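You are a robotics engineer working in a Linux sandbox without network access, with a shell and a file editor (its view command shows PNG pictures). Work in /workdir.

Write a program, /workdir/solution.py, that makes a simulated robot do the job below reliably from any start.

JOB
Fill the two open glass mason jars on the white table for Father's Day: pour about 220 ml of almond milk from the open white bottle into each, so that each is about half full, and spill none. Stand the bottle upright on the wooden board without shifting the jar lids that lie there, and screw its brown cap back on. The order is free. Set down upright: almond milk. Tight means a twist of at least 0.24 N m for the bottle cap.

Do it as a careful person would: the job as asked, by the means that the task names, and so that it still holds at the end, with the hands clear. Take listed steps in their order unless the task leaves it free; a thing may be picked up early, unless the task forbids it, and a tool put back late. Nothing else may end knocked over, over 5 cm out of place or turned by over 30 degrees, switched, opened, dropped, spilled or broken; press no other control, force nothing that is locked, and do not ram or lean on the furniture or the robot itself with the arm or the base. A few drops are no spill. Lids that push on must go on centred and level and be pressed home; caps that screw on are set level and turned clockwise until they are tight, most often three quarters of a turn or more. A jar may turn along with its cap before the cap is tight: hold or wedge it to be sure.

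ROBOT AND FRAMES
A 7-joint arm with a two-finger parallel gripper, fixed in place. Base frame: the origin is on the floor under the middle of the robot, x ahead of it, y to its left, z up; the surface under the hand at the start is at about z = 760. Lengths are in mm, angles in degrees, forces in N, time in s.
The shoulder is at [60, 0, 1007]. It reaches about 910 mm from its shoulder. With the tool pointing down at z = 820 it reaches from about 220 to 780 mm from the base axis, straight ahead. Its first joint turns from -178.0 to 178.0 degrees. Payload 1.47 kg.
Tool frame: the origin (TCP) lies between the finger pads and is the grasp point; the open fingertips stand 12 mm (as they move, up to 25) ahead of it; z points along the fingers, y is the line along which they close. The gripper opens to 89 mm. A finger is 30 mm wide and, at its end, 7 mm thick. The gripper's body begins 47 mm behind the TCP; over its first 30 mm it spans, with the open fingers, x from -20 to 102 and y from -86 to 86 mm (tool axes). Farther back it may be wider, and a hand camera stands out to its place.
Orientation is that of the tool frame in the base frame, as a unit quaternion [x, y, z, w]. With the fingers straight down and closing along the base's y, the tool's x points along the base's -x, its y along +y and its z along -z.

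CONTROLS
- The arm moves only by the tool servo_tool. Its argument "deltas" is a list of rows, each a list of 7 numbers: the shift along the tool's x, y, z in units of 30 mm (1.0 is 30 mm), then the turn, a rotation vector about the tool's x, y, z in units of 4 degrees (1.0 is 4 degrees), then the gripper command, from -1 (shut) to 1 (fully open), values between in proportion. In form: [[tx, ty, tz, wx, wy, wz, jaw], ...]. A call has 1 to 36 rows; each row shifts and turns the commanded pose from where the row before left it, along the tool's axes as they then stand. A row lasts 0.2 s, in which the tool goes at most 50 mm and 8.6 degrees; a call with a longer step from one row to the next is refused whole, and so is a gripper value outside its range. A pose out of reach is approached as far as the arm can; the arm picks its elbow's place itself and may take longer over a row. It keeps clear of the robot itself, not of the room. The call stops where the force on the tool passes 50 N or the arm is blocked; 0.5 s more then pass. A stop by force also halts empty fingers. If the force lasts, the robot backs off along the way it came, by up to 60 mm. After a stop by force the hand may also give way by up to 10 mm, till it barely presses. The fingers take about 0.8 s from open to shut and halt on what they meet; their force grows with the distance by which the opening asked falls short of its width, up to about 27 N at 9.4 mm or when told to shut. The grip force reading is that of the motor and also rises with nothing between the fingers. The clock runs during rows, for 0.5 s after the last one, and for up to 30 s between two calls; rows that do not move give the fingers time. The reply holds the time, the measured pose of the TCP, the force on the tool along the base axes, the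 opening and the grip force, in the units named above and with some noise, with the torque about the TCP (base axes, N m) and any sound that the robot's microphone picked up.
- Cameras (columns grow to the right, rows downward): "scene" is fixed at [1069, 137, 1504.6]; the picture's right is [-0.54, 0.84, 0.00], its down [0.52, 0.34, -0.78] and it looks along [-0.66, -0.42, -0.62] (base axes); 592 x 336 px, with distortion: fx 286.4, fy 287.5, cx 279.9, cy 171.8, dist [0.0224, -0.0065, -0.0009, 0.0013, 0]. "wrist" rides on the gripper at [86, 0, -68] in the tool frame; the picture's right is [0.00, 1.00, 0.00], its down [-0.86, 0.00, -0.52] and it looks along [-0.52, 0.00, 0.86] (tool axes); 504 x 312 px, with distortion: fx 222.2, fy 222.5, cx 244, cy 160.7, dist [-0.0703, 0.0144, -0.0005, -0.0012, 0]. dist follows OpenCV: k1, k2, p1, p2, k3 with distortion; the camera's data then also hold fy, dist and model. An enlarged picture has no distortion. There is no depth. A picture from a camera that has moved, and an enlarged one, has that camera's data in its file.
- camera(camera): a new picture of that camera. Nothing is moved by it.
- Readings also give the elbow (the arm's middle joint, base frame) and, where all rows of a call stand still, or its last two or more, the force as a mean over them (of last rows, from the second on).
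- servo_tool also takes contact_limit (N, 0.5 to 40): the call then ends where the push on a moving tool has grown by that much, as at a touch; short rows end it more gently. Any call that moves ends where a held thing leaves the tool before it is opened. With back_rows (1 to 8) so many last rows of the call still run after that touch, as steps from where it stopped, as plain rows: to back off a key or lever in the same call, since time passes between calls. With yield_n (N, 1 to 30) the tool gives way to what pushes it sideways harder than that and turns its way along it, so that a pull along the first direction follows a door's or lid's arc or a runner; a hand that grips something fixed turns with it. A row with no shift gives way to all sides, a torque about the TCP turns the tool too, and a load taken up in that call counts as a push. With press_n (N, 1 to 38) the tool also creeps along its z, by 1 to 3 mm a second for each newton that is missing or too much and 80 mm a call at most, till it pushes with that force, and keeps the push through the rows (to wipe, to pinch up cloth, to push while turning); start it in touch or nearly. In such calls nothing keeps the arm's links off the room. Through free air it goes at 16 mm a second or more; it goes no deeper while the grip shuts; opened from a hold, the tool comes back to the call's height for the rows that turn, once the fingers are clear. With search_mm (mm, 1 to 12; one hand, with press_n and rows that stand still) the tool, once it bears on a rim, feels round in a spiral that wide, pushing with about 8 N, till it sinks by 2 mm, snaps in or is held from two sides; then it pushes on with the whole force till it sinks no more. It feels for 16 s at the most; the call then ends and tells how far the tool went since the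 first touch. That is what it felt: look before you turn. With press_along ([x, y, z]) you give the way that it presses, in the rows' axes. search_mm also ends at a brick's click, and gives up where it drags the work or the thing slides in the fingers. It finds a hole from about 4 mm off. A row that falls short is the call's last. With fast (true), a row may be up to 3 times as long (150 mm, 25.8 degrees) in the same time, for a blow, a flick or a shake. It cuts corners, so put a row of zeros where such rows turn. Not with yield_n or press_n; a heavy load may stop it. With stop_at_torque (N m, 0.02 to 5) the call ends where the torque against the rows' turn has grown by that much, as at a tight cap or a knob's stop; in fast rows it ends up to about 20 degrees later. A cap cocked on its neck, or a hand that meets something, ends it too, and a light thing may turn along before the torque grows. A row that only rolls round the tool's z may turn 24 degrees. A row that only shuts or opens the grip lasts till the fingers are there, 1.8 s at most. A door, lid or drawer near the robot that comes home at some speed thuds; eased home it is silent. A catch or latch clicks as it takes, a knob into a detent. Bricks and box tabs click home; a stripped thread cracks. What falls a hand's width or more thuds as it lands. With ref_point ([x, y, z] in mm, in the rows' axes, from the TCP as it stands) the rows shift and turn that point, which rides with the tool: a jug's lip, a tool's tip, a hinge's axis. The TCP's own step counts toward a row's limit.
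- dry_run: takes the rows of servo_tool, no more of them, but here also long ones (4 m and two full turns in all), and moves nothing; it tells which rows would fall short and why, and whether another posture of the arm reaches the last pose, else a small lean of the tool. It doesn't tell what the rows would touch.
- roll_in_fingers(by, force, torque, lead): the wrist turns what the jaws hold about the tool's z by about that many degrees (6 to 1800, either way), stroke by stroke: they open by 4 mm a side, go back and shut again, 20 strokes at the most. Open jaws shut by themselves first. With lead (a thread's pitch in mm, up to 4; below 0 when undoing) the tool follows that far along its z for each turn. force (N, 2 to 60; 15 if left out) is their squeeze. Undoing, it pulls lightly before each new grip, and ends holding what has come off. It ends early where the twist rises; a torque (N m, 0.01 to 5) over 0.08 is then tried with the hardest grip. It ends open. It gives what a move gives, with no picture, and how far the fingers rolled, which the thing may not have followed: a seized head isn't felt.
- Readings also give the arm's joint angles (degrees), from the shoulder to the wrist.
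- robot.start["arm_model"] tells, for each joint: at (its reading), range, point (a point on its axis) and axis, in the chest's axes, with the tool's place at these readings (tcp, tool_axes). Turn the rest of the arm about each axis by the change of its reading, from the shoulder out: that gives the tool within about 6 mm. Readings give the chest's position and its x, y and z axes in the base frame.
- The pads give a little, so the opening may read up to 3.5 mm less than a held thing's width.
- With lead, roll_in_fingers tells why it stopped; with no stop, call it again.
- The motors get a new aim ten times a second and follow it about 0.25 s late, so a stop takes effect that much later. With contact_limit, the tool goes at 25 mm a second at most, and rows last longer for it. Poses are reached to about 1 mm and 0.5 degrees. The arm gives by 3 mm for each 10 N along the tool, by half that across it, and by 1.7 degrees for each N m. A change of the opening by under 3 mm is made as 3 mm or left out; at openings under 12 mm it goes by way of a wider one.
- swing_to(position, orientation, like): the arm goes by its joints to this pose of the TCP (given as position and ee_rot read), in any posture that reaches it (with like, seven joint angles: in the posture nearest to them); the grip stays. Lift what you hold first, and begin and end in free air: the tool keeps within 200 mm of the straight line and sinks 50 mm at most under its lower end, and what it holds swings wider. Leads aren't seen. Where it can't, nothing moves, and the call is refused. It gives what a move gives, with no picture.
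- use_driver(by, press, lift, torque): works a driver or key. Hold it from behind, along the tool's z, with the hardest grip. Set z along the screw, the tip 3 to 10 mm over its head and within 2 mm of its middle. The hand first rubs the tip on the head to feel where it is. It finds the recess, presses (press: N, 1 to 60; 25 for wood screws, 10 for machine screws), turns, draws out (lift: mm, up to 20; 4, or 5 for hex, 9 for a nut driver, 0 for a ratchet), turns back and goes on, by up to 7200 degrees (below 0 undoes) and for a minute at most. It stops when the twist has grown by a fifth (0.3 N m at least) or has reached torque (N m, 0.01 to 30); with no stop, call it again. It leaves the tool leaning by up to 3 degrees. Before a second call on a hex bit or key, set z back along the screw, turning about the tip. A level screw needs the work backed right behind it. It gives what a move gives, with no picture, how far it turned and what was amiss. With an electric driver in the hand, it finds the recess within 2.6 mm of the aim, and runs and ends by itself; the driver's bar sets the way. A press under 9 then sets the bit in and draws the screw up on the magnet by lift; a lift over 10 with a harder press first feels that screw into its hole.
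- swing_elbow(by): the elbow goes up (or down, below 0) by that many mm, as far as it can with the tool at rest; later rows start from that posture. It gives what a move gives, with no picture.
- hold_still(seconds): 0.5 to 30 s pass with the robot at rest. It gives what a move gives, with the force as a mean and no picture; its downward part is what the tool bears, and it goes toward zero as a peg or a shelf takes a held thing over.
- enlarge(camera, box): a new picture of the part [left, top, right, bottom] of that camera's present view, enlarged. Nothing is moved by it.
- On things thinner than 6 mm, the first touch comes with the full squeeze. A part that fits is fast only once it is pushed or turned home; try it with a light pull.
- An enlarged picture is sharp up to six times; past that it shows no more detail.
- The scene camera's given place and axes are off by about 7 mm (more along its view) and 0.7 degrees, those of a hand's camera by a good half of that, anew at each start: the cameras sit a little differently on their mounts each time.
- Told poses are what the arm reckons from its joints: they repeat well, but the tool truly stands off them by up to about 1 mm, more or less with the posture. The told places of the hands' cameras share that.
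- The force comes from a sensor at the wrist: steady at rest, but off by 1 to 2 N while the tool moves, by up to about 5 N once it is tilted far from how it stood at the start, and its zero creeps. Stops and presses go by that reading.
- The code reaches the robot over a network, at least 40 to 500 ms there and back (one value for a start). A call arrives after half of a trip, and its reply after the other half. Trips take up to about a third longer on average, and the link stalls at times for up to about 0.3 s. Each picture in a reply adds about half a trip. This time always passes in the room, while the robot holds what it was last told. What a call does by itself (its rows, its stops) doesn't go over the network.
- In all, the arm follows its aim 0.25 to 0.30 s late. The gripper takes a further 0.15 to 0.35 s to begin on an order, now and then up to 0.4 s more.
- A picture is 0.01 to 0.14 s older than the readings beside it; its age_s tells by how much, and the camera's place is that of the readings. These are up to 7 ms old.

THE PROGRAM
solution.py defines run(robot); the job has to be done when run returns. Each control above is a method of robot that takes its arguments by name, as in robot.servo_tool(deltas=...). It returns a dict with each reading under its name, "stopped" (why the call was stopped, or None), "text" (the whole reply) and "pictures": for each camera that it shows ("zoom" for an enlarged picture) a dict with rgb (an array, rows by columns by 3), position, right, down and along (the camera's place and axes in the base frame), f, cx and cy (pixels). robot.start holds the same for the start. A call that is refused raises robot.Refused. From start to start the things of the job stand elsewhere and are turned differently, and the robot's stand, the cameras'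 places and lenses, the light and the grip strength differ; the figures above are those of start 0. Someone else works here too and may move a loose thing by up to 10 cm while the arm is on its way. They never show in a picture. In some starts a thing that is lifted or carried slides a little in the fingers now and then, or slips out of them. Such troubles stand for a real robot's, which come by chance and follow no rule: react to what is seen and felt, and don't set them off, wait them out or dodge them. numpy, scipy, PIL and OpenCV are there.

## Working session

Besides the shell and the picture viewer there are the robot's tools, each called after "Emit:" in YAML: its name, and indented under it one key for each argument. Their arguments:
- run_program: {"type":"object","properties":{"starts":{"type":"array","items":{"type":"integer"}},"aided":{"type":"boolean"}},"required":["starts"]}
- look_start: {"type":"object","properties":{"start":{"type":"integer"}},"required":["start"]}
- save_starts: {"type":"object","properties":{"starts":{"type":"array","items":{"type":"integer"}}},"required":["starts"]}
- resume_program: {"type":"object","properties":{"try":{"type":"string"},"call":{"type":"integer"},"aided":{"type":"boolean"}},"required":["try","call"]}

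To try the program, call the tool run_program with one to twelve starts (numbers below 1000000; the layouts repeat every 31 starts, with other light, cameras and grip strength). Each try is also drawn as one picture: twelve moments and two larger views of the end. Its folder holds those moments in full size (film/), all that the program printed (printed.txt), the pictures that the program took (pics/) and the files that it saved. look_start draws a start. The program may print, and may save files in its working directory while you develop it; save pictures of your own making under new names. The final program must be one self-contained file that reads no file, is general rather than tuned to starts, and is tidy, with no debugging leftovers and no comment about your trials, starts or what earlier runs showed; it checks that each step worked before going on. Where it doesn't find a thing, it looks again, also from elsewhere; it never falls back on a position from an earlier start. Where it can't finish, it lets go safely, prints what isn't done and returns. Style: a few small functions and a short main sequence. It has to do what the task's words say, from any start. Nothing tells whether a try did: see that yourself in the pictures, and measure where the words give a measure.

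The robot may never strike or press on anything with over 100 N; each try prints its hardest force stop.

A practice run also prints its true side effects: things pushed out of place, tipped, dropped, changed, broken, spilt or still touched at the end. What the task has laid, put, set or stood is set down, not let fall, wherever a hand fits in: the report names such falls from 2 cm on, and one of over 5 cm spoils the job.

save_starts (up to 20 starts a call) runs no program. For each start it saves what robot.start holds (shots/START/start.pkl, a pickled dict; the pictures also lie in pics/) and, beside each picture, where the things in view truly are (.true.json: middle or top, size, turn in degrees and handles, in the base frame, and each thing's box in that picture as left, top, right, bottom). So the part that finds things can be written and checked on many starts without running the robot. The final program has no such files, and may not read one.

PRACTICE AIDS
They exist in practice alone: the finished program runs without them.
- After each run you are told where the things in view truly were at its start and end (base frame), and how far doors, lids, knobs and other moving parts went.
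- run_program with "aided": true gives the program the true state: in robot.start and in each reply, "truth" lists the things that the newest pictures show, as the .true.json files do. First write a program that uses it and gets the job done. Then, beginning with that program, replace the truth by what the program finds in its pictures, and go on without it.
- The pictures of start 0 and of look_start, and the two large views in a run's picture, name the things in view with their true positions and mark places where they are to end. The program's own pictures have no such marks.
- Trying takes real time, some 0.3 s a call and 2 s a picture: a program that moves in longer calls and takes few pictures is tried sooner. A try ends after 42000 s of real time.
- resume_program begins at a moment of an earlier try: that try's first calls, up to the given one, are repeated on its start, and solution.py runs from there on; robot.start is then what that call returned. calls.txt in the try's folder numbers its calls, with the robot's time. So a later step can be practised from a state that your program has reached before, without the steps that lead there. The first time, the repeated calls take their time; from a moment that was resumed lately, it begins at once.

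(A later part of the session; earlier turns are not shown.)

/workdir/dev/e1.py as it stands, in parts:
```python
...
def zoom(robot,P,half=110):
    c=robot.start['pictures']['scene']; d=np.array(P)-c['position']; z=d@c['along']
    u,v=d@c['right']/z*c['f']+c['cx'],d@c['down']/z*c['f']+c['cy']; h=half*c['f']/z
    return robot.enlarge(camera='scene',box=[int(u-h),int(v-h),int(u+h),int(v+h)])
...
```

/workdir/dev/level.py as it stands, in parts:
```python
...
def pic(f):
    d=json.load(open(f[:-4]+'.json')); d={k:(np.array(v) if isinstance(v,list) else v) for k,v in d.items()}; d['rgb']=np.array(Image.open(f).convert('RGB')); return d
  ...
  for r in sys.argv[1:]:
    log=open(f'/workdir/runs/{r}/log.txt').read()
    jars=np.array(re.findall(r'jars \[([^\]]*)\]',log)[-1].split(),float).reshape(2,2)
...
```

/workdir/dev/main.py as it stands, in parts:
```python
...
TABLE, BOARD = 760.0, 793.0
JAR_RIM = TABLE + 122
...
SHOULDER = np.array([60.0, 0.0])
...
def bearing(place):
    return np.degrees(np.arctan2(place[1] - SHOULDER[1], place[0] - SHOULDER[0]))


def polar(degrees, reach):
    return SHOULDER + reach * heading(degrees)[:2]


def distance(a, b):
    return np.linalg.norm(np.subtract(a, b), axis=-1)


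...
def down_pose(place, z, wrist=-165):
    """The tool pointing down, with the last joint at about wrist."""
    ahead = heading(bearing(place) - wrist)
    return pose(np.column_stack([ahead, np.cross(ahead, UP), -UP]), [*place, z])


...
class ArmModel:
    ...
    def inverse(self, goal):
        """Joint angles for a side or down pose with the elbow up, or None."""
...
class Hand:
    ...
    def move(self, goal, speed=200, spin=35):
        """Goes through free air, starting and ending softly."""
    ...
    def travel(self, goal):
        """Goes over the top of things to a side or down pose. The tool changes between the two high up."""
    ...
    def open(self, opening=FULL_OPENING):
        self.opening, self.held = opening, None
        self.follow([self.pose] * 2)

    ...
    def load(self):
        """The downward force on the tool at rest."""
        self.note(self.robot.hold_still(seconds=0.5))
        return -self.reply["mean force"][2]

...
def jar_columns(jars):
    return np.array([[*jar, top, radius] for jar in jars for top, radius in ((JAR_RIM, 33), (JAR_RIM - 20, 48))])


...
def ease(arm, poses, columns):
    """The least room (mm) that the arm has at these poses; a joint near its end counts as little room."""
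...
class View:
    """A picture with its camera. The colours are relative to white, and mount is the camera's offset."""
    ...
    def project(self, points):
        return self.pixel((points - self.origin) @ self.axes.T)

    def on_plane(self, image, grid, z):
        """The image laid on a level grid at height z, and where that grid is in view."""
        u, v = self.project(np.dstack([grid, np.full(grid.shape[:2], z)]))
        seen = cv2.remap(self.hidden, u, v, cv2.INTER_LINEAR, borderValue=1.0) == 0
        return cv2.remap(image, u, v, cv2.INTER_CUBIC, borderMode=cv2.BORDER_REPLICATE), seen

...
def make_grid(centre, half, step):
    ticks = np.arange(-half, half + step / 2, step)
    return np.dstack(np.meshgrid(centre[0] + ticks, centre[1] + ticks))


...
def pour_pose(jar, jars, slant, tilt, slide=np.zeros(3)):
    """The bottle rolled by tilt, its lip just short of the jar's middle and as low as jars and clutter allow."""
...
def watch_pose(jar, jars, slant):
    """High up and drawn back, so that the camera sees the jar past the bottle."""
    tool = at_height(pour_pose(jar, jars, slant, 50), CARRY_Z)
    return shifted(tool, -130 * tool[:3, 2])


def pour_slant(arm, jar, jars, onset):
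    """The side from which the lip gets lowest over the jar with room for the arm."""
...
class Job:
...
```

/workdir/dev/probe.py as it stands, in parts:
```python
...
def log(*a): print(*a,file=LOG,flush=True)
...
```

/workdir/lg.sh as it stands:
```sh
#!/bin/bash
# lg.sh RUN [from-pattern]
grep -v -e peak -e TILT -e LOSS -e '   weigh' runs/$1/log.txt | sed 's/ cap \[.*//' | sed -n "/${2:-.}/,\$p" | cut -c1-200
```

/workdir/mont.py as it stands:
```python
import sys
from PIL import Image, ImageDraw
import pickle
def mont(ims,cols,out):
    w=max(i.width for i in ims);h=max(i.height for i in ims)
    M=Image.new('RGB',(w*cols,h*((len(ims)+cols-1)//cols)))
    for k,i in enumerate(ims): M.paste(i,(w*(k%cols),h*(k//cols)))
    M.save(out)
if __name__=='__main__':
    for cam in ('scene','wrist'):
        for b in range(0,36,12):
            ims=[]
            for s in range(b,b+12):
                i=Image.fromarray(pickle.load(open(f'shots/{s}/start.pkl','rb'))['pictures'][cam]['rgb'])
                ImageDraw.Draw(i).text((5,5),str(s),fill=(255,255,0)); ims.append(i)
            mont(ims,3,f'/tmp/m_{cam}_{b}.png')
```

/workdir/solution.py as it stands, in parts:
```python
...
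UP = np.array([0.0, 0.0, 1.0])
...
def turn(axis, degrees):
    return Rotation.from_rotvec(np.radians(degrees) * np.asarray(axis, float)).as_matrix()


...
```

View /tmp/a.png

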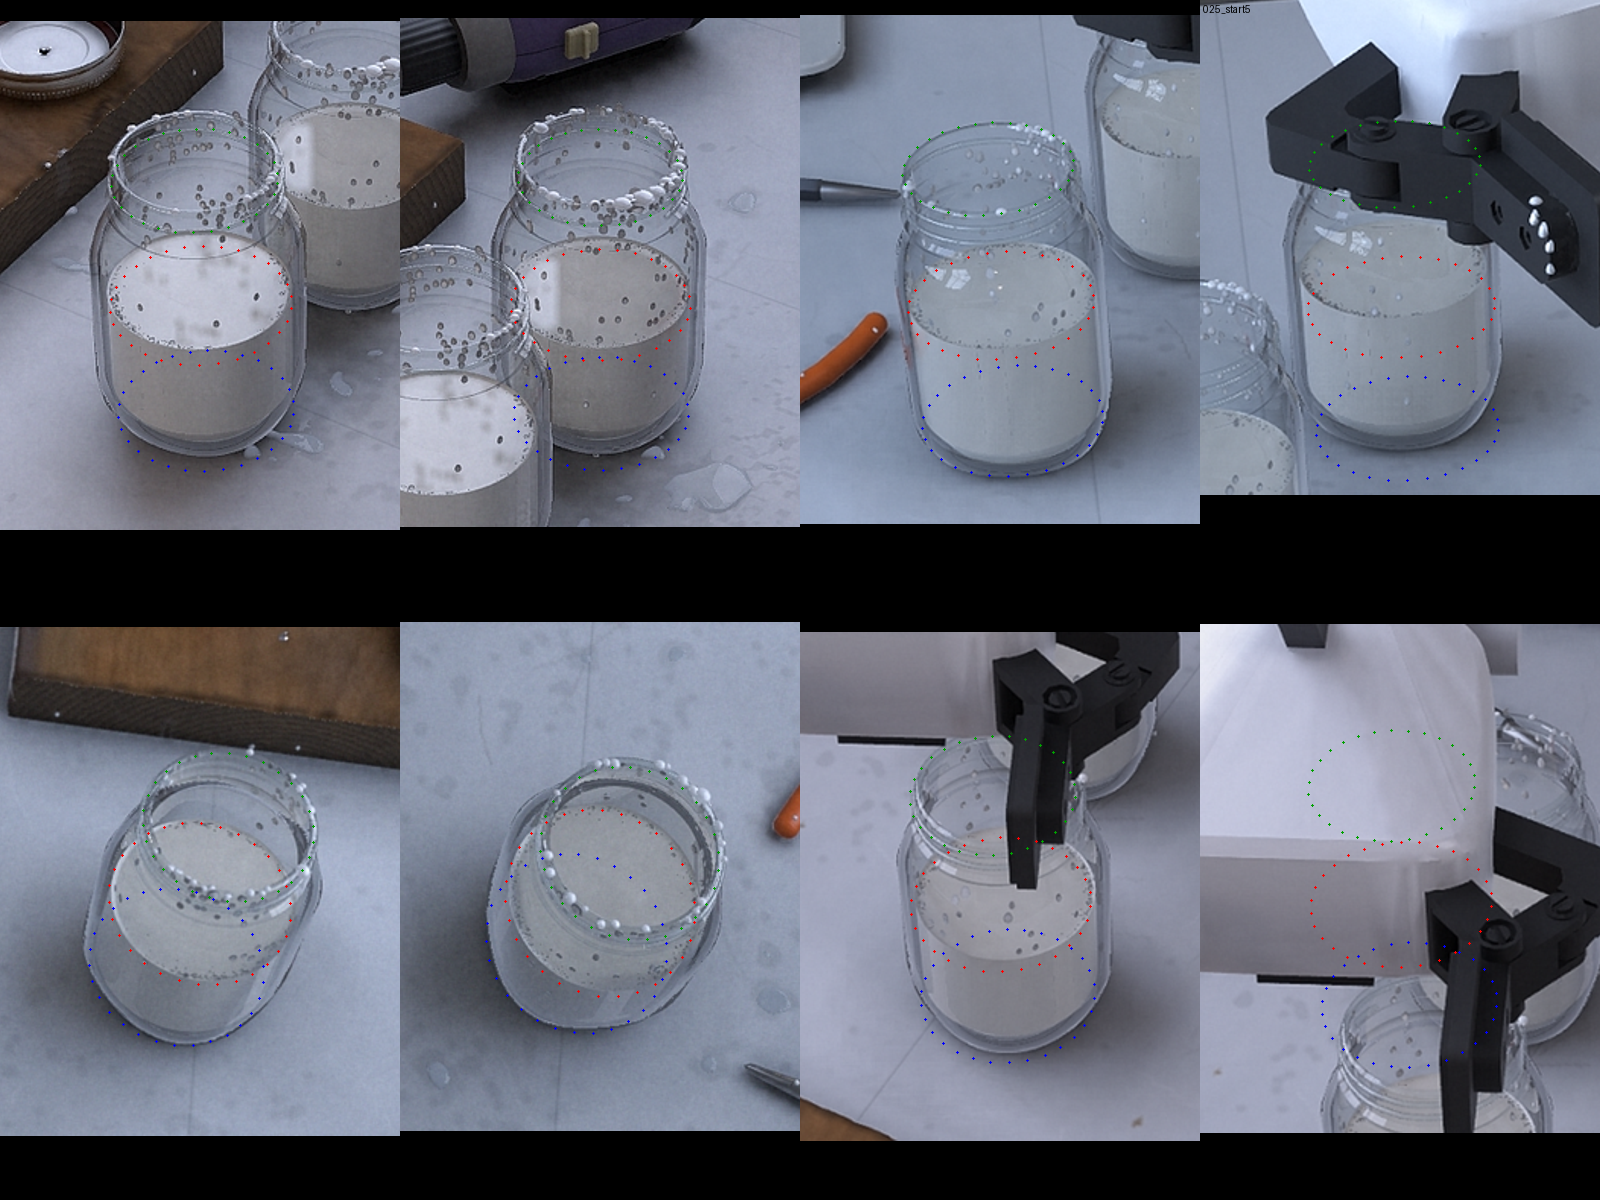

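```bash
cd /workdir && ls dev shots | tr '\n' ' '; cat > dev/lift.py <<'E'
import sys,pickle,json,glob
sys.path.insert(0,'/workdir/dev')
import main
from main import *
np.set_printoptions(precision=0,suppress=True,linewidth=200)
def truth(s):
    out=[]
    for f in glob.glob(f'/workdir/shots/{s}/pics/*scene.true.json'):
        t=json.load(open(f)); out+= t if isinstance(t,list) else t.get('things',t)
    return out
if __name__=='__main__':
  for s in range(31):
    st=pickle.load(open(f'/workdir/shots/{s}/start.pkl','rb')); arm=ArmModel(st)
    if s==0: print(arm.low,arm.high); print([o['name'] for o in truth(s)])
    jars=[np.array(o['centre'][:2]) for o in truth(s) if o['name']=='mason jar']
    line=f'{s:2d} d {distance(*jars):.0f} '
    for j in jars:
        line+=f'| r {distance(j,SHOULDER):.0f} '
        for onset in (66,80):
            sl=pour_slant(arm,j,jars,onset)
            lips=[(pour_pose(j,jars,sl,onset+t)@[122,19,0,1])[2]-JAR_RIM for t in (5,14)]
            line+=f'({sl:.0f}: {lips[0]:.0f} {lips[1]:.0f}) '
    print(line)
E
python3 dev/lift.py
```

```text
dev: b1.py base.py c1.py data.py e0.py e1.py e10.py e2.py e3.py e4.py e5.py e6.py e7.py e8.py e9.py f1.py fit.py h1.py h2.py h3.py h4.py level.py main.py main_v1.py probe.py reach.py t1.py t2.py t3.py t4.py t5.py t6.py vis.py x1.py x2.py x3.py  shots: 0 1 10 11 12 13 14 15 16 17 18 19 2 20 21 22 23 24 25 26 27 28 29 3 30 31 32 33 34 35 36 37 38 39 4 5 6 7 8 9 [-175. -116. -175.   -3. -175.  -95. -175.] [175. 118. 175. 181. 175. 178. 175.]
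['original almond milk bottle', 'mason jar', 'mason jar', 'backing board', 'bottle cap']
 0 d 186 | r 615 (68: 35 19) (68: 18 18) | r 610 (68: 35 19) (68: 18 18) 
 1 d 166 | r 419 (68: 35 19) (68: 18 18) | r 394 (68: 35 19) (68: 18 18) 
 2 d 135 | r 611 (90: 35 19) (90: 18 18) | r 536 (68: 35 19) (68: 18 18) 
 3 d 207 | r 540 (82: 35 19) (82: 18 18) | r 396 (68: 35 19) (68: 18 18) 
 4 d 142 | r 530 (105: 73 57) (105: 47 28) | r 390 (68: 35 19) (68: 18 18) 
 5 d 147 | r 520 (45: 35 19) (45: 18 18) | r 472 (68: 35 19) (68: 18 18) 
 6 d 140 | r 482 (68: 35 19) (68: 18 18) | r 484 (60: 35 19) (60: 18 18) 
 7 d 222 | r 608 (68: 35 19) (68: 18 18) | r 547 (68: 35 19) (68: 18 18) 
 8 d 141 | r 518 (82: 35 19) (82: 18 18) | r 473 (68: 35 19) (68: 18 18) 
 9 d 204 | r 464 (68: 35 19) (68: 18 18) | r 640 (30: 35 19) (30: 18 18) 
10 d 178 | r 628 (68: 35 19) (68: 18 18) | r 625 (68: 35 19) (68: 18 18) 
11 d 141 | r 495 (82: 35 19) (75: 18 18) | r 456 (68: 35 19) (68: 18 18) 
12 d 105 | r 644 (90: 97 80) (90: 70 50) | r 539 (68: 35 19) (68: 18 18) 
13 d 158 | r 656 (82: 35 19) (82: 18 18) | r 583 (68: 35 19) (68: 18 18) 
14 d 186 | r 544 (68: 35 19) (68: 18 18) | r 501 (68: 35 19) (68: 18 18) 
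15 d 182 | r 543 (75: 35 19) (75: 18 18) | r 458 (68: 35 19) (68: 18 18) 
16 d 154 | r 534 (90: 35 19) (90: 18 18) | r 442 (68: 35 19) (68: 18 18) 
17 d 192 | r 647 (82: 35 19) (82: 18 18) | r 530 (68: 35 19) (68: 18 18) 
18 d 125 | r 598 (98: 35 19) (98: 18 18) | r 501 (68: 35 19) (68: 18 18) 
19 d 264 | r 642 (68: 35 19) (68: 18 18) | r 540 (68: 35 19) (68: 18 18) 
20 d 149 | r 473 (68: 35 19) (68: 18 18) | r 475 (60: 35 19) (60: 18 18) 
21 d 245 | r 554 (68: 35 19) (68: 18 18) | r 469 (68: 35 19) (68: 18 18) 
22 d 247 | r 599 (68: 35 19) (68: 18 18) | r 625 (68: 35 19) (68: 18 18) 
23 d 151 | r 415 (68: 35 19) (68: 18 18) | r 487 (45: 35 19) (45: 18 18) 
24 d 134 | r 670 (45: 35 19) (45: 18 18) | r 644 (68: 35 19) (68: 18 18) 
25 d 155 | r 492 (75: 35 19) (75: 18 18) | r 452 (68: 35 19) (68: 18 18) 
26 d 247 | r 572 (68: 35 19) (68: 18 18) | r 552 (68: 35 19) (68: 18 18) 
27 d 149 | r 481 (52: 35 19) (52: 18 18) | r 426 (68: 35 19) (68: 18 18) 
28 d 117 | r 560 (98: 35 19) (98: 18 18) | r 487 (68: 35 19) (68: 18 18) 
29 d 116 | r 557 (82: 35 19) (75: 18 18) | r 538 (60: 35 19) (60: 18 18) 
30 d 212 | r 529 (68: 35 19) (68: 18 18) | r 630 (45: 35 19) (45: 18 18) 
```

```bash
cd /workdir && for s in 5 7 8 9 11 12 13 14 16 22 28 30; do echo -n "$s: "; grep -e 'board spot' -e END runs/025_start$s/log.txt | tr '\n' ' ' | cut -c1-90; ls runs/025_start$s/pics/*.png | tail -12 | xargs -n1 basename | tr '\n' ' '; echo; done; python3 - <<'E'
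import json,glob
for s in (8,5):
  for f in glob.glob(f'/workdir/shots/{s}/pics/*scene.true.json'):
    t=json.load(open(f))
    for o in t: print({k:v for k,v in o.items() if k!='box'})
E
```

```text
5:    board spot [579.2 392.3] END tle 578 393 904 y57 t0 | jar 576 -64 821 y-11 t0 | jar 494
331_scene.png 335_wrist.png 350_wrist.png 351_zoom.png 353_wrist.png 354_zoom.png 367_scene.png 374_scene.png 377_scene.png 378_scene.png 379_zoom.png 380_zoom.png 
7:    board spot [ 716.4 -169.9] END tle 716 -172 904 y-98 t0 | jar 288 -564 821 y-121 t0 | j
324_scene.png 328_wrist.png 342_wrist.png 343_zoom.png 345_wrist.png 346_zoom.png 359_scene.png 366_scene.png 369_scene.png 370_scene.png 371_zoom.png 372_zoom.png 
8:    board spot [586.7 444.8] END tle 585 441 905 y-109 t2 | jar 575 -55 821 y11 t0 | jar 52
328_scene.png 332_wrist.png 346_wrist.png 347_zoom.png 349_wrist.png 350_zoom.png 363_scene.png 370_scene.png 373_scene.png 374_scene.png 375_zoom.png 376_zoom.png 
9:    board spot [ 731.7 -170.2] END tle 731 -168 905 y-126 t2 | jar 306 -394 821 y-172 t0 | 
330_scene.png 334_wrist.png 349_wrist.png 350_zoom.png 352_wrist.png 353_zoom.png 366_scene.png 373_scene.png 376_scene.png 377_scene.png 378_zoom.png 379_zoom.png 
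11:    board spot [ 774.2 -137.7] END tle 770 -136 905 y-128 t2 | jar 286 -440 821 y9 t0 | jar
333_scene.png 337_wrist.png 352_wrist.png 353_zoom.png 355_wrist.png 356_zoom.png 369_scene.png 376_scene.png 379_scene.png 380_scene.png 381_zoom.png 382_zoom.png 
12:    board spot [ 766.7 -132.7] END tle 766 -132 905 y152 t2 | jar 530 -440 821 y-144 t0 | j
413_scene.png 417_wrist.png 431_wrist.png 432_zoom.png 435_wrist.png 436_zoom.png 448_scene.png 455_scene.png 458_scene.png 459_scene.png 460_zoom.png 461_zoom.png 
13:    board spot [ 761.7 -205.2] END tle 764 -202 905 y136 t2 | jar 381 -572 821 y-25 t0 | ja
325_scene.png 329_wrist.png 344_wrist.png 345_zoom.png 347_wrist.png 348_zoom.png 361_scene.png 368_scene.png 371_scene.png 372_scene.png 373_zoom.png 374_zoom.png 
14:    board spot [591.7 394.8] END tle 589 394 905 y-154 t2 | jar 581 -156 821 y178 t0 | jar 
325_scene.png 329_wrist.png 343_wrist.png 344_zoom.png 346_wrist.png 347_zoom.png 360_scene.png 367_scene.png 370_scene.png 371_scene.png 372_zoom.png 373_zoom.png 
16:    board spot [589.2 444.8] END tle 587 442 905 y4 t2 | jar 593 -39 821 y3 t0 | jar 495 80
327_scene.png 331_wrist.png 345_wrist.png 346_zoom.png 348_wrist.png 349_zoom.png 362_scene.png 369_scene.png 372_scene.png 373_scene.png 374_zoom.png 375_zoom.png 
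22:    board spot [ 718.9 -239.9] END tle 721 -241 904 y-156 t0 | jar 197 -583 821 y138 t0 | j
342_scene.png 346_wrist.png 361_wrist.png 362_zoom.png 364_wrist.png 365_zoom.png 378_scene.png 385_scene.png 388_scene.png 389_scene.png 390_zoom.png 391_zoom.png 
28:    board spot [ 686.6 -210.2] END tle 687 -209 904 y-63 t0 | jar 277 -516 821 y-144 t0 | j
327_scene.png 331_wrist.png 347_wrist.png 348_zoom.png 350_wrist.png 351_zoom.png 364_scene.png 371_scene.png 374_scene.png 375_scene.png 376_zoom.png 377_zoom.png 
30:    board spot [ 724.  -170.1] END tle 724 -169 904 y45 t0 | jar 282 -480 821 y-141 t0 | ja
335_scene.png 339_wrist.png 354_wrist.png 355_zoom.png 357_wrist.png 358_zoom.png 371_scene.png 378_scene.png 381_scene.png 382_scene.png 383_zoom.png 384_zoom.png Traceback (most recent call last):
  File "<stdin>", line 5, in <module>
AttributeError: 'str' object has no attribute 'items'
```

```bash
cd /workdir && cat > dev/bd.py <<'E'
import sys,re; sys.path.insert(0,'/workdir/dev'); sys.path.insert(0,'/workdir')
from level import *
ims=[]
for a in sys.argv[1:]:
    r,n=a.split(':'); log=open(f'runs/{r}/log.txt').read()
    spot=np.array(re.findall(r'board spot \[([^\]]*)\]',log)[-1].split(),float)
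    p=pic(glob.glob(f'runs/{r}/pics/{n}_*.png')[0]); v=View(p,200.); g=make_grid(spot,200,0.8)
    im,_=v.on_plane(p['rgb'],g,BOARD); im=np.ascontiguousarray(np.clip(im*1.5,0,255).astype(np.uint8)); cv2.circle(im,(250,250),int(40/.8),(0,255,0),1); cv2.putText(im,a,(5,15),0,.5,(255,255,0)); ims.append(Image.fromarray(im))
mont(ims,3,'/tmp/a.png')
E
python3 dev/bd.py 025_start8:332 025_start9:334 025_start12:417 025_start5:335 025_start7:328 025_start30:339; ./lg.sh 025_start8 | tail -12;  ./lg.sh 025_start5 | tail -12; tail -12 runs/025_start8/calls.txt | cut -c1-200
```

```text
== tighten_cap True 449.1 real 8595 cpu 22 [ 303.5  390.6 1038.2] w 26.4 bottle [302.6 388.8]
   T tle 302 390 871 y-63 t0 | jar 527 78 821 y-21 t0 | cap 302 390 977 y142 t0
   board spot [586.7 444.8]
   look bottle 986.0 [302.6 388.8] -> [300.  389.3] from [ 345.9  375.3 1041.3]
   look bottle 986.0 [300.  389.3] -> [301. 389.] from [302.6 388.7 971.2]
== take_bottle None 503.2 real 8665 cpu 23 [ 302.6  389.4 1024.4] w 76.8 bottle [301. 389.]
   T tle 300 390 1036 y-62 t0 | jar 575 -55 821 y11 t0 | jar 527 78 821 y-21 t0 | cap 300 390 1142 y143 t0
   inhand [11.6 -0.2  2.7] 0 0.0
   stop 517.0 [587.5, 443.7, 894.1] [-0.4, 1.8, -2.3] [0.32, 0.04, 0.03] 76.8 row 28: the force on the tool changed b []
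== set_bottle None 524.0 real 8695 cpu 23 [ 601.1  400.7 1045. ] w 88.8 bottle [586.7 444.8]
   T tle 585 441 905 y-109 t2 | jar 575 -55 821 y11 t0 | jar 527 78 821 y-21 t0 | cap 582 440 1011 y95 t2
END tle 585 441 905 y-109 t2 | jar 575 -55 821 y11 t0 | jar 527 78 821 y-21 t0 | cap 582 440 1011 y95 t2
== tighten_cap True 433.0 real 7550 cpu 21 [ 328.6  377.2 1039.6] w 26.5 bottle [327.1 375.2]
   T tle 327 376 871 y113 t0 | jar 576 -64 821 y-11 t0 | jar 494 -186 821 y151 t0 | cap 327 376 977 y-79 t0
   board spot [579.2 392.3]
   look bottle 986.0 [327.1 375.2] -> [324.6 376.4] from [ 367.9  354.  1041.5]
   look bottle 986.0 [324.6 376.4] -> [324.3 375.9] from [326.6 374.8 970.7]
== take_bottle None 485.7 real 7636 cpu 22 [ 326.9  375.3 1024.3] w 78.9 bottle [324.3 375.9]
   T tle 325 376 1034 y113 t0 | jar 576 -64 821 y-11 t0 | cap 325 376 1139 y-79 t0
   inhand [ 9.7 -0.2  2. ] 0 0.2
   stop 498.9 [578.9, 391.0, 895.0] [-0.9, 0.8, 1.1] [-0.1, -0.11, -0.09] 78.9 row 26: the force on the tool changed b []
== set_bottle None 505.7 real 7666 cpu 22 [ 584.2  345.4 1045.1] w 88.8 bottle [579.2 392.3]
   T tle 578 393 904 y57 t0 | jar 494 -186 821 y151 t0 | cap 578 393 1010 y-135 t0
END tle 578 393 904 y57 t0 | jar 576 -64 821 y-11 t0 | jar 494 -186 821 y151 t0 | cap 578 393 1010 y-135 t0
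327 510.8 s servo_tool
328 517.0 s servo_tool
329 518.5 s servo_tool
330 521.9 s servo_tool
331 524.0 s servo_tool
332 524.2 s camera
333 525.7 s servo_tool
334 528.2 s servo_tool
335 528.4 s camera
336 528.7 s camera
337 529.0 s enlarge
338 529.3 s enlarge
```

View /tmp/a.png

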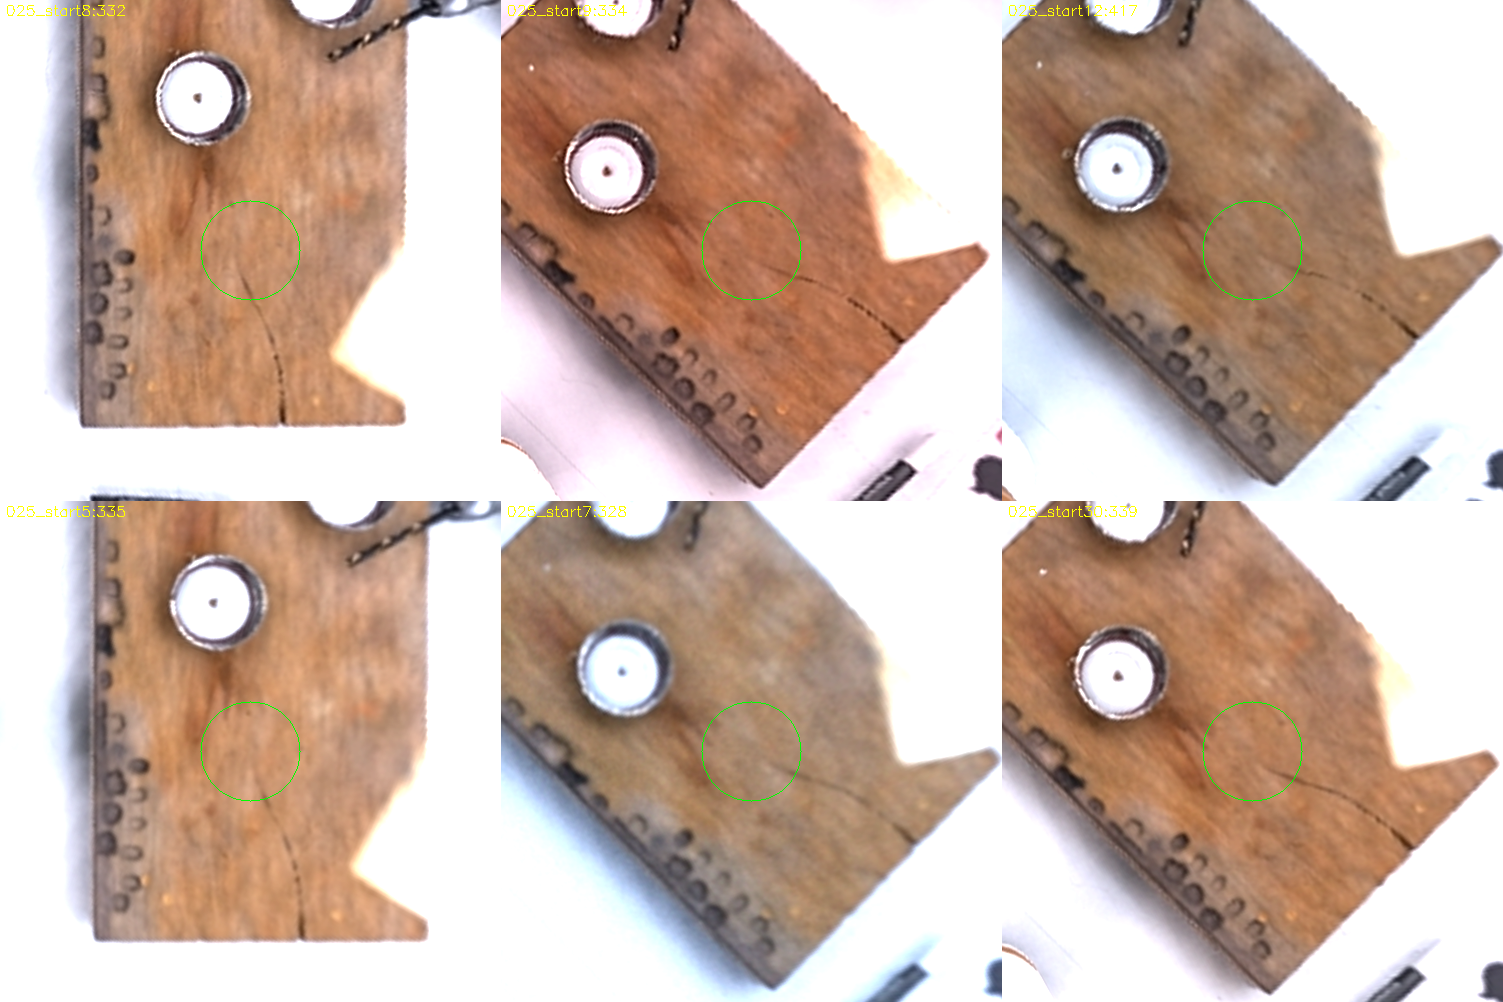

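```bash
cd /workdir && cp solution.py /tmp/sol_dev.py && cat dev/main.py > solution.py && cat >> solution.py <<'E'


def run(robot):
    np.set_printoptions(precision=1,suppress=True,linewidth=200)
    job=Job(robot); h=job.hand
    t=robot.start['truth']; b=[o for o in t if o['name']=='backing board'][0]; print(b)
    spot=np.array([586.7,444.8]) if b['centre'][1]>0 else np.array([731.7,-170.2])
    h.travel(down_pose(polar(bearing(spot),530),1150))
    h.move(down_pose(polar(bearing(spot),690),960))
    r=robot.camera(camera='wrist')
    for o in r['truth']: print(o['name'],np.array(o['centre']),np.array(o['centre'][:2])-spot,o.get('size'))
    v=View(r['pictures']['wrist'],200.); u,w=v.project(np.array([*spot,BOARD])); 
    r=robot.enlarge(camera='wrist',box=[int(u-100),int(max(w-100,0)),int(u+100),int(min(w+100,311))])
E
```

```text
(no output)
```

Emit:
run_program:
  starts: [8,9]
  aided: true

```text
start 8: the program crashed; ended at 0 s after 0 calls; force stops 0; side effects: none; picture: runs/026_start8/film.png
truly, at the start (base frame, mm): original almond milk bottle middle [446.0, -375.0, 871.0], turned -119.0 degrees; mason jar middle [575.0, -55.0, 821.0], turned 11.0 degrees; mason jar middle [527.0, 78.0, 821.0], turned -21.0 degrees; backing board top [590.0, 440.0, 793.0], turned -90.0 degrees; bottle cap middle [320.0, -200.0, 768.0], turned -90.0 degrees
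truly, at the end (base frame, mm): original almond milk bottle middle [446.0, -375.0, 871.0], turned -119.0 degrees; mason jar middle [575.0, -55.0, 821.0], turned 11.0 degrees; mason jar middle [527.0, 78.0, 821.0], turned -21.0 degrees; backing board top [590.0, 440.0, 793.0], turned -90.0 degrees; bottle cap middle [320.0, -200.0, 768.0], turned -90.0 degrees
{'name': 'backing board', 'top': [590.0, 440.0, 793.0], 'size': [260.0, 220.0], 'yaw': -90.0}
Traceback (most recent call last):
  File "solution.py", line 1025, in run
    spot=np.array([586.7,444.8]) if b['centre'][1]>0 else np.array([731.7,-170.2])
                                    ~^^^^^^^^^^
KeyError: 'centre'

start 9: the program crashed; ended at 0 s after 0 calls; force stops 0; side effects: none; picture: runs/026_start9/film.png
truly, at the start (base frame, mm): original almond milk bottle middle [57.0, -666.0, 871.0], turned -127.0 degrees; mason jar middle [306.0, -394.0, 821.0], turned -172.0 degrees; mason jar middle [496.0, -468.0, 821.0], turned 150.0 degrees; backing board top [728.0, -177.0, 793.0], turned -135.0 degrees; bottle cap middle [85.0, -438.0, 768.0], turned -135.0 degrees; clippers handle middle [433.0, -575.0, 765.0], turned to 20.0 degrees (shut 0.0, open 20.0)
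truly, at the end (base frame, mm): original almond milk bottle middle [57.0, -666.0, 871.0], turned -127.0 degrees; mason jar middle [306.0, -394.0, 821.0], turned -172.0 degrees; mason jar middle [496.0, -468.0, 821.0], turned 150.0 degrees; backing board top [728.0, -177.0, 793.0], turned -135.0 degrees; bottle cap middle [85.0, -438.0, 768.0], turned -135.0 degrees; clippers handle middle [433.0, -575.0, 765.0], turned to 20.0 degrees (shut 0.0, open 20.0)
truly, parts that move: clippers handle turns from 0 (shut) to 20 (open) degrees: 20 at the start, 20 to 20 on the way, 20 at the end
{'name': 'backing board', 'top': [728.0, -177.0, 793.0], 'size': [260.0, 220.0], 'yaw': -135.0}
Traceback (most recent call last):
  File "solution.py", line 1025, in run
    spot=np.array([586.7,444.8]) if b['centre'][1]>0 else np.array([731.7,-170.2])
                                    ~^^^^^^^^^^
KeyError: 'centre'
```

```bash
cd /workdir && sed -i "s/if b\['centre'\]\[1\]>0/if b['top'][1]>0/; s/for o in r\['truth'\]: print.*/for o in r['truth']: c=np.array(o.get('centre',o.get('top'))); print(o['name'],c,(c-b['top'])@turn(UP,b['yaw']),o.get('size'))/" solution.py && tail -8 solution.py
```

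```text
    t=robot.start['truth']; b=[o for o in t if o['name']=='backing board'][0]; print(b)
    spot=np.array([586.7,444.8]) if b['top'][1]>0 else np.array([731.7,-170.2])
    h.travel(down_pose(polar(bearing(spot),530),1150))
    h.move(down_pose(polar(bearing(spot),690),960))
    r=robot.camera(camera='wrist')
    for o in r['truth']: c=np.array(o.get('centre',o.get('top'))); print(o['name'],c,(c-b['top'])@turn(UP,b['yaw']),o.get('size'))
    v=View(r['pictures']['wrist'],200.); u,w=v.project(np.array([*spot,BOARD])); 
    r=robot.enlarge(camera='wrist',box=[int(u-100),int(max(w-100,0)),int(u+100),int(min(w+100,311))])
```

Emit:
run_program:
  starts: [8,9]
  aided: true

```text
start 8: the program ran to its end; ended at 14 s after 5 calls; force stops 0; side effects: none; picture: runs/027_start8/film.png
truly, at the start (base frame, mm): original almond milk bottle middle [446.0, -375.0, 871.0], turned -119.0 degrees; mason jar middle [575.0, -55.0, 821.0], turned 11.0 degrees; mason jar middle [527.0, 78.0, 821.0], turned -21.0 degrees; backing board top [590.0, 440.0, 793.0], turned -90.0 degrees; bottle cap middle [320.0, -200.0, 768.0], turned -90.0 degrees
truly, at the end (base frame, mm): original almond milk bottle middle [446.0, -375.0, 871.0], turned -119.0 degrees; mason jar middle [527.0, 78.0, 821.0], turned -21.0 degrees; backing board top [590.0, 440.0, 793.0], turned -90.0 degrees; pine backing board middle [591.0, 390.0, 776.0], turned -90.0 degrees; screw band middle [550.0, 325.0, 801.0], turned -29.0 degrees; drilled jar lid middle [550.0, 325.0, 796.0], turned -29.0 degrees; screw band middle [653.0, 233.0, 801.0], turned -15.0 degrees; pilot-holed jar lid middle [653.0, 233.0, 796.0], turned -15.0 degrees; drill chuck middle [753.0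, 244.0, 796.0], turned to -0.0 degrees (shut 0.0, open 360.0); marker cap middle [583.0, 685.0, 768.0], turned -86.0 degrees; chalk marker middle [532.0, 681.0, 768.0], turned -86.0 degrees; drill trigger middle [842.0, 255.0, 795.0], slid to -0.0 (shut 0.0, open 7.0); oval chalkboard sticker middle [614.0, 751.0, 761.0], turned -94.0 degrees; drill direction switch middle [849.0, 231.0, 798.0], slid to 4.0 (shut -4.0, open 4.0); tall chalkboard sticker middle [491.0, 760.0, 761.0], turned -94.0 degrees; battery pack middle [916.0, 338.0, 794.0], turned 153.0 degrees
truly, parts that move: drill chuck turns from 0 (shut) to 360 (open) degrees: -0 at the start, -0 to -0 on the way, -0 at the end; drill trigger slides from 0 (shut) to 7 (open) mm: -0 at the start, -0 to -0 on the way, -0 at the end; drill direction switch slides from -4 (shut) to 4 (open) mm: 4 at the start, 4 to 4 on the way, 4 at the end
{'name': 'backing board', 'top': [590.0, 440.0, 793.0], 'size': [260.0, 220.0], 'yaw': -90.0}
original almond milk bottle [ 446. -375.  871.] [ 815. -144.   78.] [86.0, 86.0, 222.0]
mason jar [575. -55. 821.] [495. -15.  28.] [76.0, 76.0, 122.0]
mason jar [527.  78. 821.] [362. -63.  28.] [76.0, 76.0, 122.0]
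backing board [590. 440. 793.] [0. 0. 0.] [260.0, 220.0]
pine backing board [591. 390. 776.] [ 50.   1. -17.] [410.0, 268.0, 33.0]
screw band [550. 325. 801.] [115. -40.   8.] [72.0, 72.0, 16.0]
drilled jar lid [550. 325. 796.] [115. -40.   3.] [68.0, 68.0, 4.0]
screw band [653. 233. 801.] [207.  63.   8.] [72.0, 72.0, 16.0]
pilot-holed jar lid [653. 233. 796.] [207.  63.   3.] [68.0, 68.0, 4.0]
drill chuck [753. 244. 796.] [196. 163.   3.] None
marker cap [583. 685. 768.] [-245.   -7.  -25.] [17.0, 19.0, 35.0]
chalk marker [532. 681. 768.] [-241.  -58.  -25.] [15.0, 15.0, 124.0]
drill trigger [842. 255. 795.] [185. 252.   2.] None
oval chalkboard sticker [614. 751. 761.] [-311.   24.  -32.] [50.0, 36.0, 0.0]
drill direction switch [849. 231. 798.] [209. 259.   5.] None
tall chalkboard sticker [491. 760. 761.] [-320.  -99.  -32.] [44.0, 64.0, 0.0]

start 9: the program ran to its end; ended at 11 s after 5 calls; force stops 0; side effects: none; picture: runs/027_start9/film.png
truly, at the start (base frame, mm): original almond milk bottle middle [57.0, -666.0, 871.0], turned -127.0 degrees; mason jar middle [306.0, -394.0, 821.0], turned -172.0 degrees; mason jar middle [496.0, -468.0, 821.0], turned 150.0 degrees; backing board top [728.0, -177.0, 793.0], turned -135.0 degrees; bottle cap middle [85.0, -438.0, 768.0], turned -135.0 degrees; clippers handle middle [433.0, -575.0, 765.0], turned to 20.0 degrees (shut 0.0, open 20.0)
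truly, at the end (base frame, mm): original almond milk bottle middle [57.0, -666.0, 871.0], turned -127.0 degrees; mason jar middle [306.0, -394.0, 821.0], turned -172.0 degrees; mason jar middle [496.0, -468.0, 821.0], turned 150.0 degrees; backing board top [728.0, -177.0, 793.0], turned -135.0 degrees; pine backing board middle [694.0, -213.0, 776.0], turned -135.0 degrees; screw band middle [619.0, -230.0, 801.0], turned -74.0 degrees; drilled jar lid middle [619.0, -230.0, 796.0], turned -74.0 degrees; screw band middle [627.0, -368.0, 801.0], turned -60.0 degrees; pilot-holed jar lid middle [627.0, -368.0, 796.0], turned -60.0 degrees; marker cap middle [896.0, 2.0, 768.0], turned -131.0 degrees; chalk marker middle [858.0, 35.0, 768.0], turned -131.0 degrees; drill chuck middle [705.0, -430.0, 796.0], turned to -0.0 degrees (shut 0.0, open 360.0); drill trigger middle [776.0, -485.0, 795.0], slid to -0.0 (shut 0.0, open 7.0); oval chalkboard sticker middle [965.0, 27.0, 761.0], turned -139.0 degrees; drill direction switch middle [764.0, -507.0, 798.0], slid to 4.0 (shut -4.0, open 4.0); tall chalkboard sticker middle [885.0, 120.0, 761.0], turned -139.0 degrees
truly, parts that move: clippers handle turns from 0 (shut) to 20 (open) degrees: 20 at the start, 20 to 20 on the way, 20 at the end; drill chuck turns from 0 (shut) to 360 (open) degrees: -0 at the start, -0 to -0 on the way, -0 at the end; drill trigger slides from 0 (shut) to 7 (open) mm: -0 at the start, -0 to -0 on the way, -0 at the end; drill speed switch slides from 0 (shut) to 9 (open) mm: 0 at the start, 0 to 0 on the way, 0 at the end; drill direction switch slides from -4 (shut) to 4 (open) mm: 4 at the start, 4 to 4 on the way, 4 at the end
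{'name': 'backing board', 'top': [728.0, -177.0, 793.0], 'size': [260.0, 220.0], 'yaw': -135.0}
original almond milk bottle [  57. -666.  871.] [ 820.2 -128.7   78. ] [86.0, 86.0, 222.0]
mason jar [ 306. -394.  821.] [ 451.8 -145.    28. ] [76.0, 76.0, 122.0]
mason jar [ 496. -468.  821.] [369.8  41.7  28. ] [76.0, 76.0, 122.0]
backing board [ 728. -177.  793.] [0. 0. 0.] [260.0, 220.0]
pine backing board [ 694. -213.  776.] [ 49.5   1.4 -17. ] [410.0, 268.0, 33.0]
screw band [ 619. -230.  801.] [114.6 -39.6   8. ] [72.0, 72.0, 16.0]
drilled jar lid [ 619. -230.  796.] [114.6 -39.6   3. ] [68.0, 68.0, 4.0]
screw band [ 627. -368.  801.] [206.5  63.6   8. ] [72.0, 72.0, 16.0]
pilot-holed jar lid [ 627. -368.  796.] [206.5  63.6   3. ] [68.0, 68.0, 4.0]
marker cap [896.   2. 768.] [-245.4   -7.8  -25. ] [17.0, 19.0, 35.0]
chalk marker [858.  35. 768.] [-241.8  -58.   -25. ] [15.0, 15.0, 124.0]
drill chuck [ 705. -430.  796.] [195.2 162.6   3. ] None
drill trigger [ 776. -485.  795.] [183.8 251.7   2. ] None
oval chalkboard sticker [965.  27. 761.] [-311.8   23.3  -32. ] [50.0, 36.0, 0.0]
drill direction switch [ 764. -507.  798.] [207.9 258.8   5. ] None
tall chalkboard sticker [885. 120. 761.] [-321.  -99.  -32.] [44.0, 64.0, 0.0]
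```

```bash
cd /workdir && cp /tmp/sol_dev.py solution.py; ls runs/027_start8/pics; python3 - <<'E'
import sys; sys.path.insert(0,'dev')
from level import *
ims=[]
for r,top,yaw in (('027_start8',[590,440],-90),('027_start9',[728,-177],-135)):
    p=pic(sorted(glob.glob(f'runs/{r}/pics/*zoom.png'))[-1]); v=View(p,200.); g=make_grid((0,0),90,0.24)@turn(UP,yaw)[:2,:2].T+top
    im,_=v.on_plane(p['rgb'],g,BOARD); im=np.ascontiguousarray(np.clip(im*1.2,0,255).astype(np.uint8)); cv2.circle(im,(375,375),int(40/.24),(0,255,0),1); ims.append(Image.fromarray(im))
mont(ims,2,'/tmp/a.png')
E
```

```text
000_scene.json
000_scene.png
000_wrist.json
000_wrist.png
005_wrist.json
005_wrist.png
006_zoom.json
006_zoom.png
```

View /tmp/a.png

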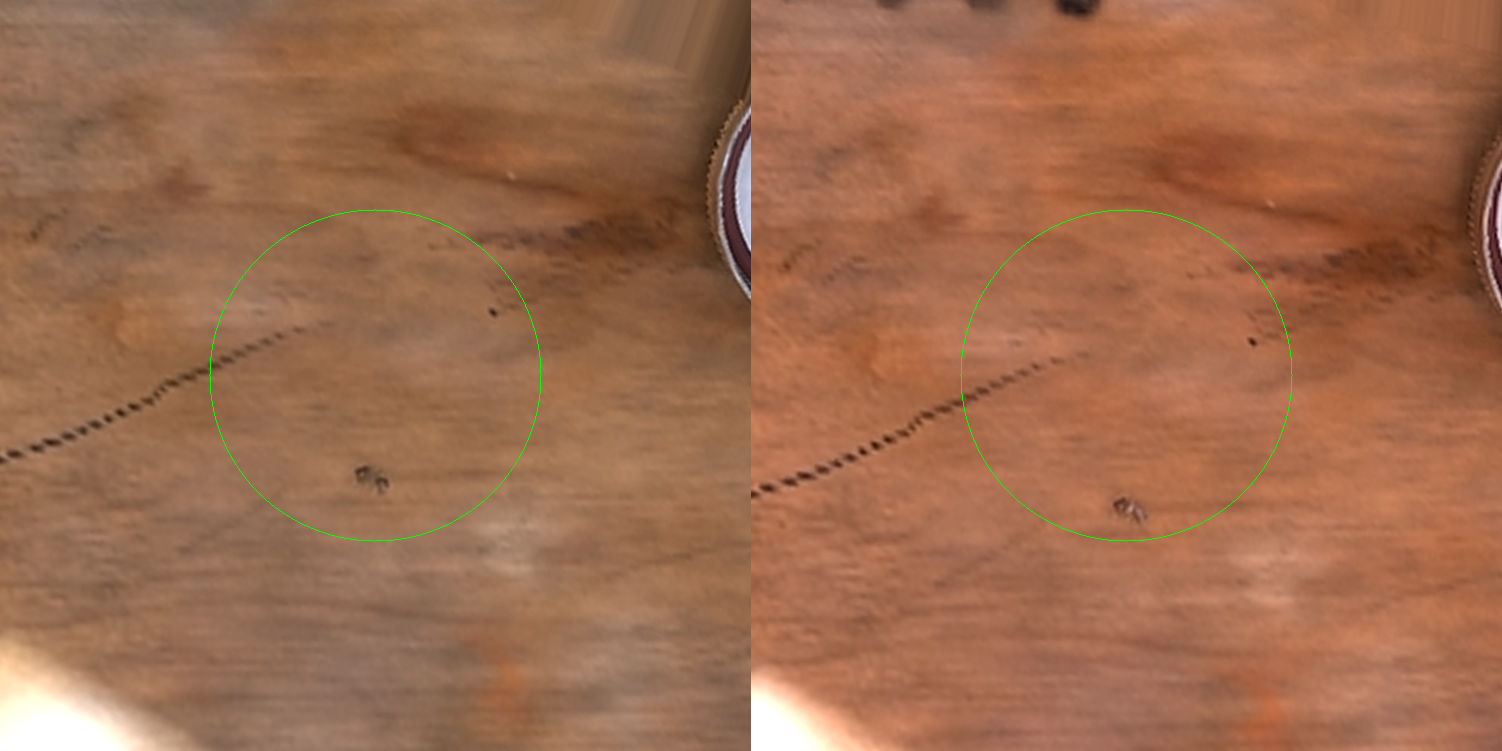

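```bash
cd /workdir && cat > dev/lift2.py <<'E'
from lift import *
for s in (4,12):
    st=pickle.load(open(f'/workdir/shots/{s}/start.pkl','rb')); arm=ArmModel(st)
    jars=[np.array(o['centre'][:2]) for o in truth(s) if o['name']=='mason jar']; print(s,jars)
    jar=jars[0]; onset=78
    for sl in np.arange(-30,166,7.5):
        poses=[pour_pose(jar,jars,sl,t) for t in (onset-12,onset,onset+8,onset+16)]
        print(sl,[round((p@[122,19,0,1])[2]-JAR_RIM) for p in poses],[np.round(ease(arm,[p],jar_columns(jars[1:]))).item() for p in poses+[watch_pose(jar,jars,sl)]],arm.inverse(poses[2]))
E
cd dev && python3 lift2.py
```

```text
4 [array([589.,  24.]), array([448.,  41.])]
-30.0 [44, 22, 18, 18] [-inf, -inf, -inf, -inf, -inf] None
-22.5 [44, 22, 18, 18] [-inf, -inf, -inf, -inf, -inf] None
-15.0 [44, 22, 18, 18] [-inf, -inf, -inf, -inf, -inf] None
-7.5 [44, 22, 18, 18] [-inf, -inf, -inf, -inf, -inf] None
0.0 [44, 22, 18, 18] [-inf, -inf, -inf, -inf, -inf] None
7.5 [54, 25, 18, 18] [-inf, -inf, -inf, -inf, -inf] None
15.0 [82, 46, 29, 18] [-inf, -inf, -inf, -inf, 13.0] None
22.5 [102, 72, 49, 24] [8.0, 8.0, 8.0, 8.0, 8.0] [ 10.  -2.   0. 158. 164.  67. -88.]
30.0 [119, 94, 73, 51] [8.0, 8.0, 8.0, 8.0, 8.0] [  4.  -8.   0. 160. 148.  65. -79.]
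37.5 [124, 102, 85, 67] [8.0, 8.0, 8.0, 8.0, 23.0] [ -4. -10.   0. 160. 132.  69. -72.]
45.0 [124, 102, 86, 69] [8.0, 8.0, 8.0, 8.0, 45.0] [-11.  -9.   0. 158. 118.  75. -68.]
52.5 [124, 102, 86, 69] [8.0, 8.0, 8.0, 8.0, 70.0] [-18.  -5.   0. 155. 104.  82. -65.]
60.0 [124, 102, 86, 69] [8.0, 8.0, 8.0, 8.0, 97.0] [-24.  -0.   0. 150.  93.  88. -64.]
67.5 [121, 102, 86, 69] [8.0, 8.0, 8.0, 8.0, 114.0] [-28.   5.   0. 143.  83.  94. -63.]
75.0 [108, 96, 82, 66] [8.0, 8.0, 8.0, 8.0, 105.0] [-30.  11.   0. 136.  75. 100. -62.]
82.5 [108, 84, 67, 50] [10.0, 8.0, 8.0, 8.0, 92.0] [-31.  19.   0. 127.  67. 104. -63.]
90.0 [105, 84, 67, 50] [9.0, 8.0, 8.0, 8.0, 79.0] [-32.  24.   0. 119.  61. 110. -62.]
97.5 [97, 81, 66, 49] [8.0, 8.0, 8.0, 8.0, 63.0] [-32.  31.   0. 109.  56. 116. -62.]
105.0 [83, 61, 45, 28] [11.0, 8.0, 8.0, 8.0, 43.0] [-31.  39.   0.  98.  51. 120. -62.]
112.5 [60, 30, 18, 18] [11.0, 9.0, 9.0, 13.0, -inf] [-29.  49.   0.  86.  46. 125. -64.]
120.0 [44, 22, 18, 18] [24.0, 25.0, 26.0, 29.0, -inf] [-28.  56.   0.  73.  42. 133. -62.]
127.5 [44, 22, 18, 18] [38.0, 40.0, 41.0, 41.0, -inf] [-26.  65.   0.  56.  40. 142. -60.]
135.0 [44, 22, 18, 18] [-inf, -inf, -inf, -inf, -inf] None
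142.5 [44, 22, 18, 18] [-inf, -inf, -inf, -inf, -inf] None
150.0 [44, 22, 18, 18] [-inf, -inf, -inf, -inf, -inf] None
157.5 [44, 22, 18, 18] [-inf, -inf, -inf, -inf, -inf] None
165.0 [44, 22, 18, 18] [-inf, -inf, -inf, -inf, -inf] None
12 [array([ 530., -440.]), array([ 460., -362.])]
-30.0 [44, 22, 18, 18] [-inf, -inf, -inf, -inf, -inf] None
-22.5 [44, 22, 18, 18] [-inf, -inf, -inf, -inf, -inf] None
-15.0 [44, 22, 18, 18] [-inf, -inf, -inf, -inf, -inf] None
-7.5 [44, 29, 22, 18] [-inf, -inf, -inf, -inf, -inf] None
0.0 [48, 39, 33, 28] [-inf, -inf, -inf, -inf, -inf] None
7.5 [51, 43, 38, 32] [-inf, -inf, -inf, -inf, -inf] None
15.0 [91, 44, 39, 33] [4.0, 2.0, 2.0, 3.0, 21.0] [-33.  18.   0. 132. 174.  61. -91.]
22.5 [110, 69, 39, 33] [8.0, 8.0, 8.0, 8.0, 60.0] [-38.  17.   0. 135. 161.  63. -85.]
30.0 [121, 87, 59, 36] [8.0, 8.0, 8.0, 8.0, 63.0] [-42.  13.   0. 137. 147.  64. -78.]
37.5 [124, 99, 77, 53] [8.0, 8.0, 8.0, 8.0, 73.0] [-47.  10.   0. 137. 134.  66. -71.]
45.0 [124, 102, 84, 64] [8.0, 8.0, 8.0, 8.0, 89.0] [-52.  10.   0. 136. 121.  71. -66.]
52.5 [124, 102, 86, 68] [8.0, 8.0, 8.0, 8.0, 93.0] [-58.  12.   0. 133. 109.  77. -62.]
60.0 [124, 102, 86, 69] [8.0, 8.0, 8.0, 8.0, 99.0] [-62.  16.   0. 129.  99.  84. -59.]
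67.5 [124, 102, 86, 68] [8.0, 8.0, 8.0, 8.0, 99.0] [-66.  20.   0. 123.  90.  90. -57.]
75.0 [123, 101, 83, 65] [8.0, 8.0, 8.0, 8.0, 86.0] [-68.  25.   0. 115.  82.  96. -55.]
82.5 [116, 93, 75, 55] [8.0, 8.0, 8.0, 8.0, 70.0] [-70.  32.   0. 106.  75. 103. -53.]
90.0 [106, 84, 67, 50] [8.0, 8.0, 8.0, 8.0, 51.0] [-71.  39.   0.  95.  70. 110. -52.]
97.5 [106, 84, 67, 50] [8.0, 8.0, 8.0, 8.0, 14.0] [-72.  47.   0.  83.  65. 117. -49.]
105.0 [106, 82, 65, 46] [8.0, 8.0, 8.0, 8.0, -inf] [-72.  56.   0.  67.  63. 125. -46.]
112.5 [100, 72, 48, 27] [8.0, 8.0, 8.0, 8.0, -inf] [-71.  70.   0.  44.  63. 135. -40.]
120.0 [81, 54, 32, 18] [-inf, -inf, -inf, -inf, -inf] None
127.5 [47, 27, 18, 18] [-inf, -inf, -inf, -inf, -inf] None
135.0 [44, 22, 18, 18] [-inf, -inf, -inf, -inf, -inf] None
142.5 [44, 22, 18, 18] [-inf, -inf, -inf, -inf, -inf] None
150.0 [44, 22, 18, 18] [-inf, -inf, -inf, -inf, -inf] None
157.5 [44, 22, 18, 18] [-inf, -inf, -inf, -inf, -inf] None
165.0 [44, 22, 18, 18] [-inf, -inf, -inf, -inf, -inf] None
```

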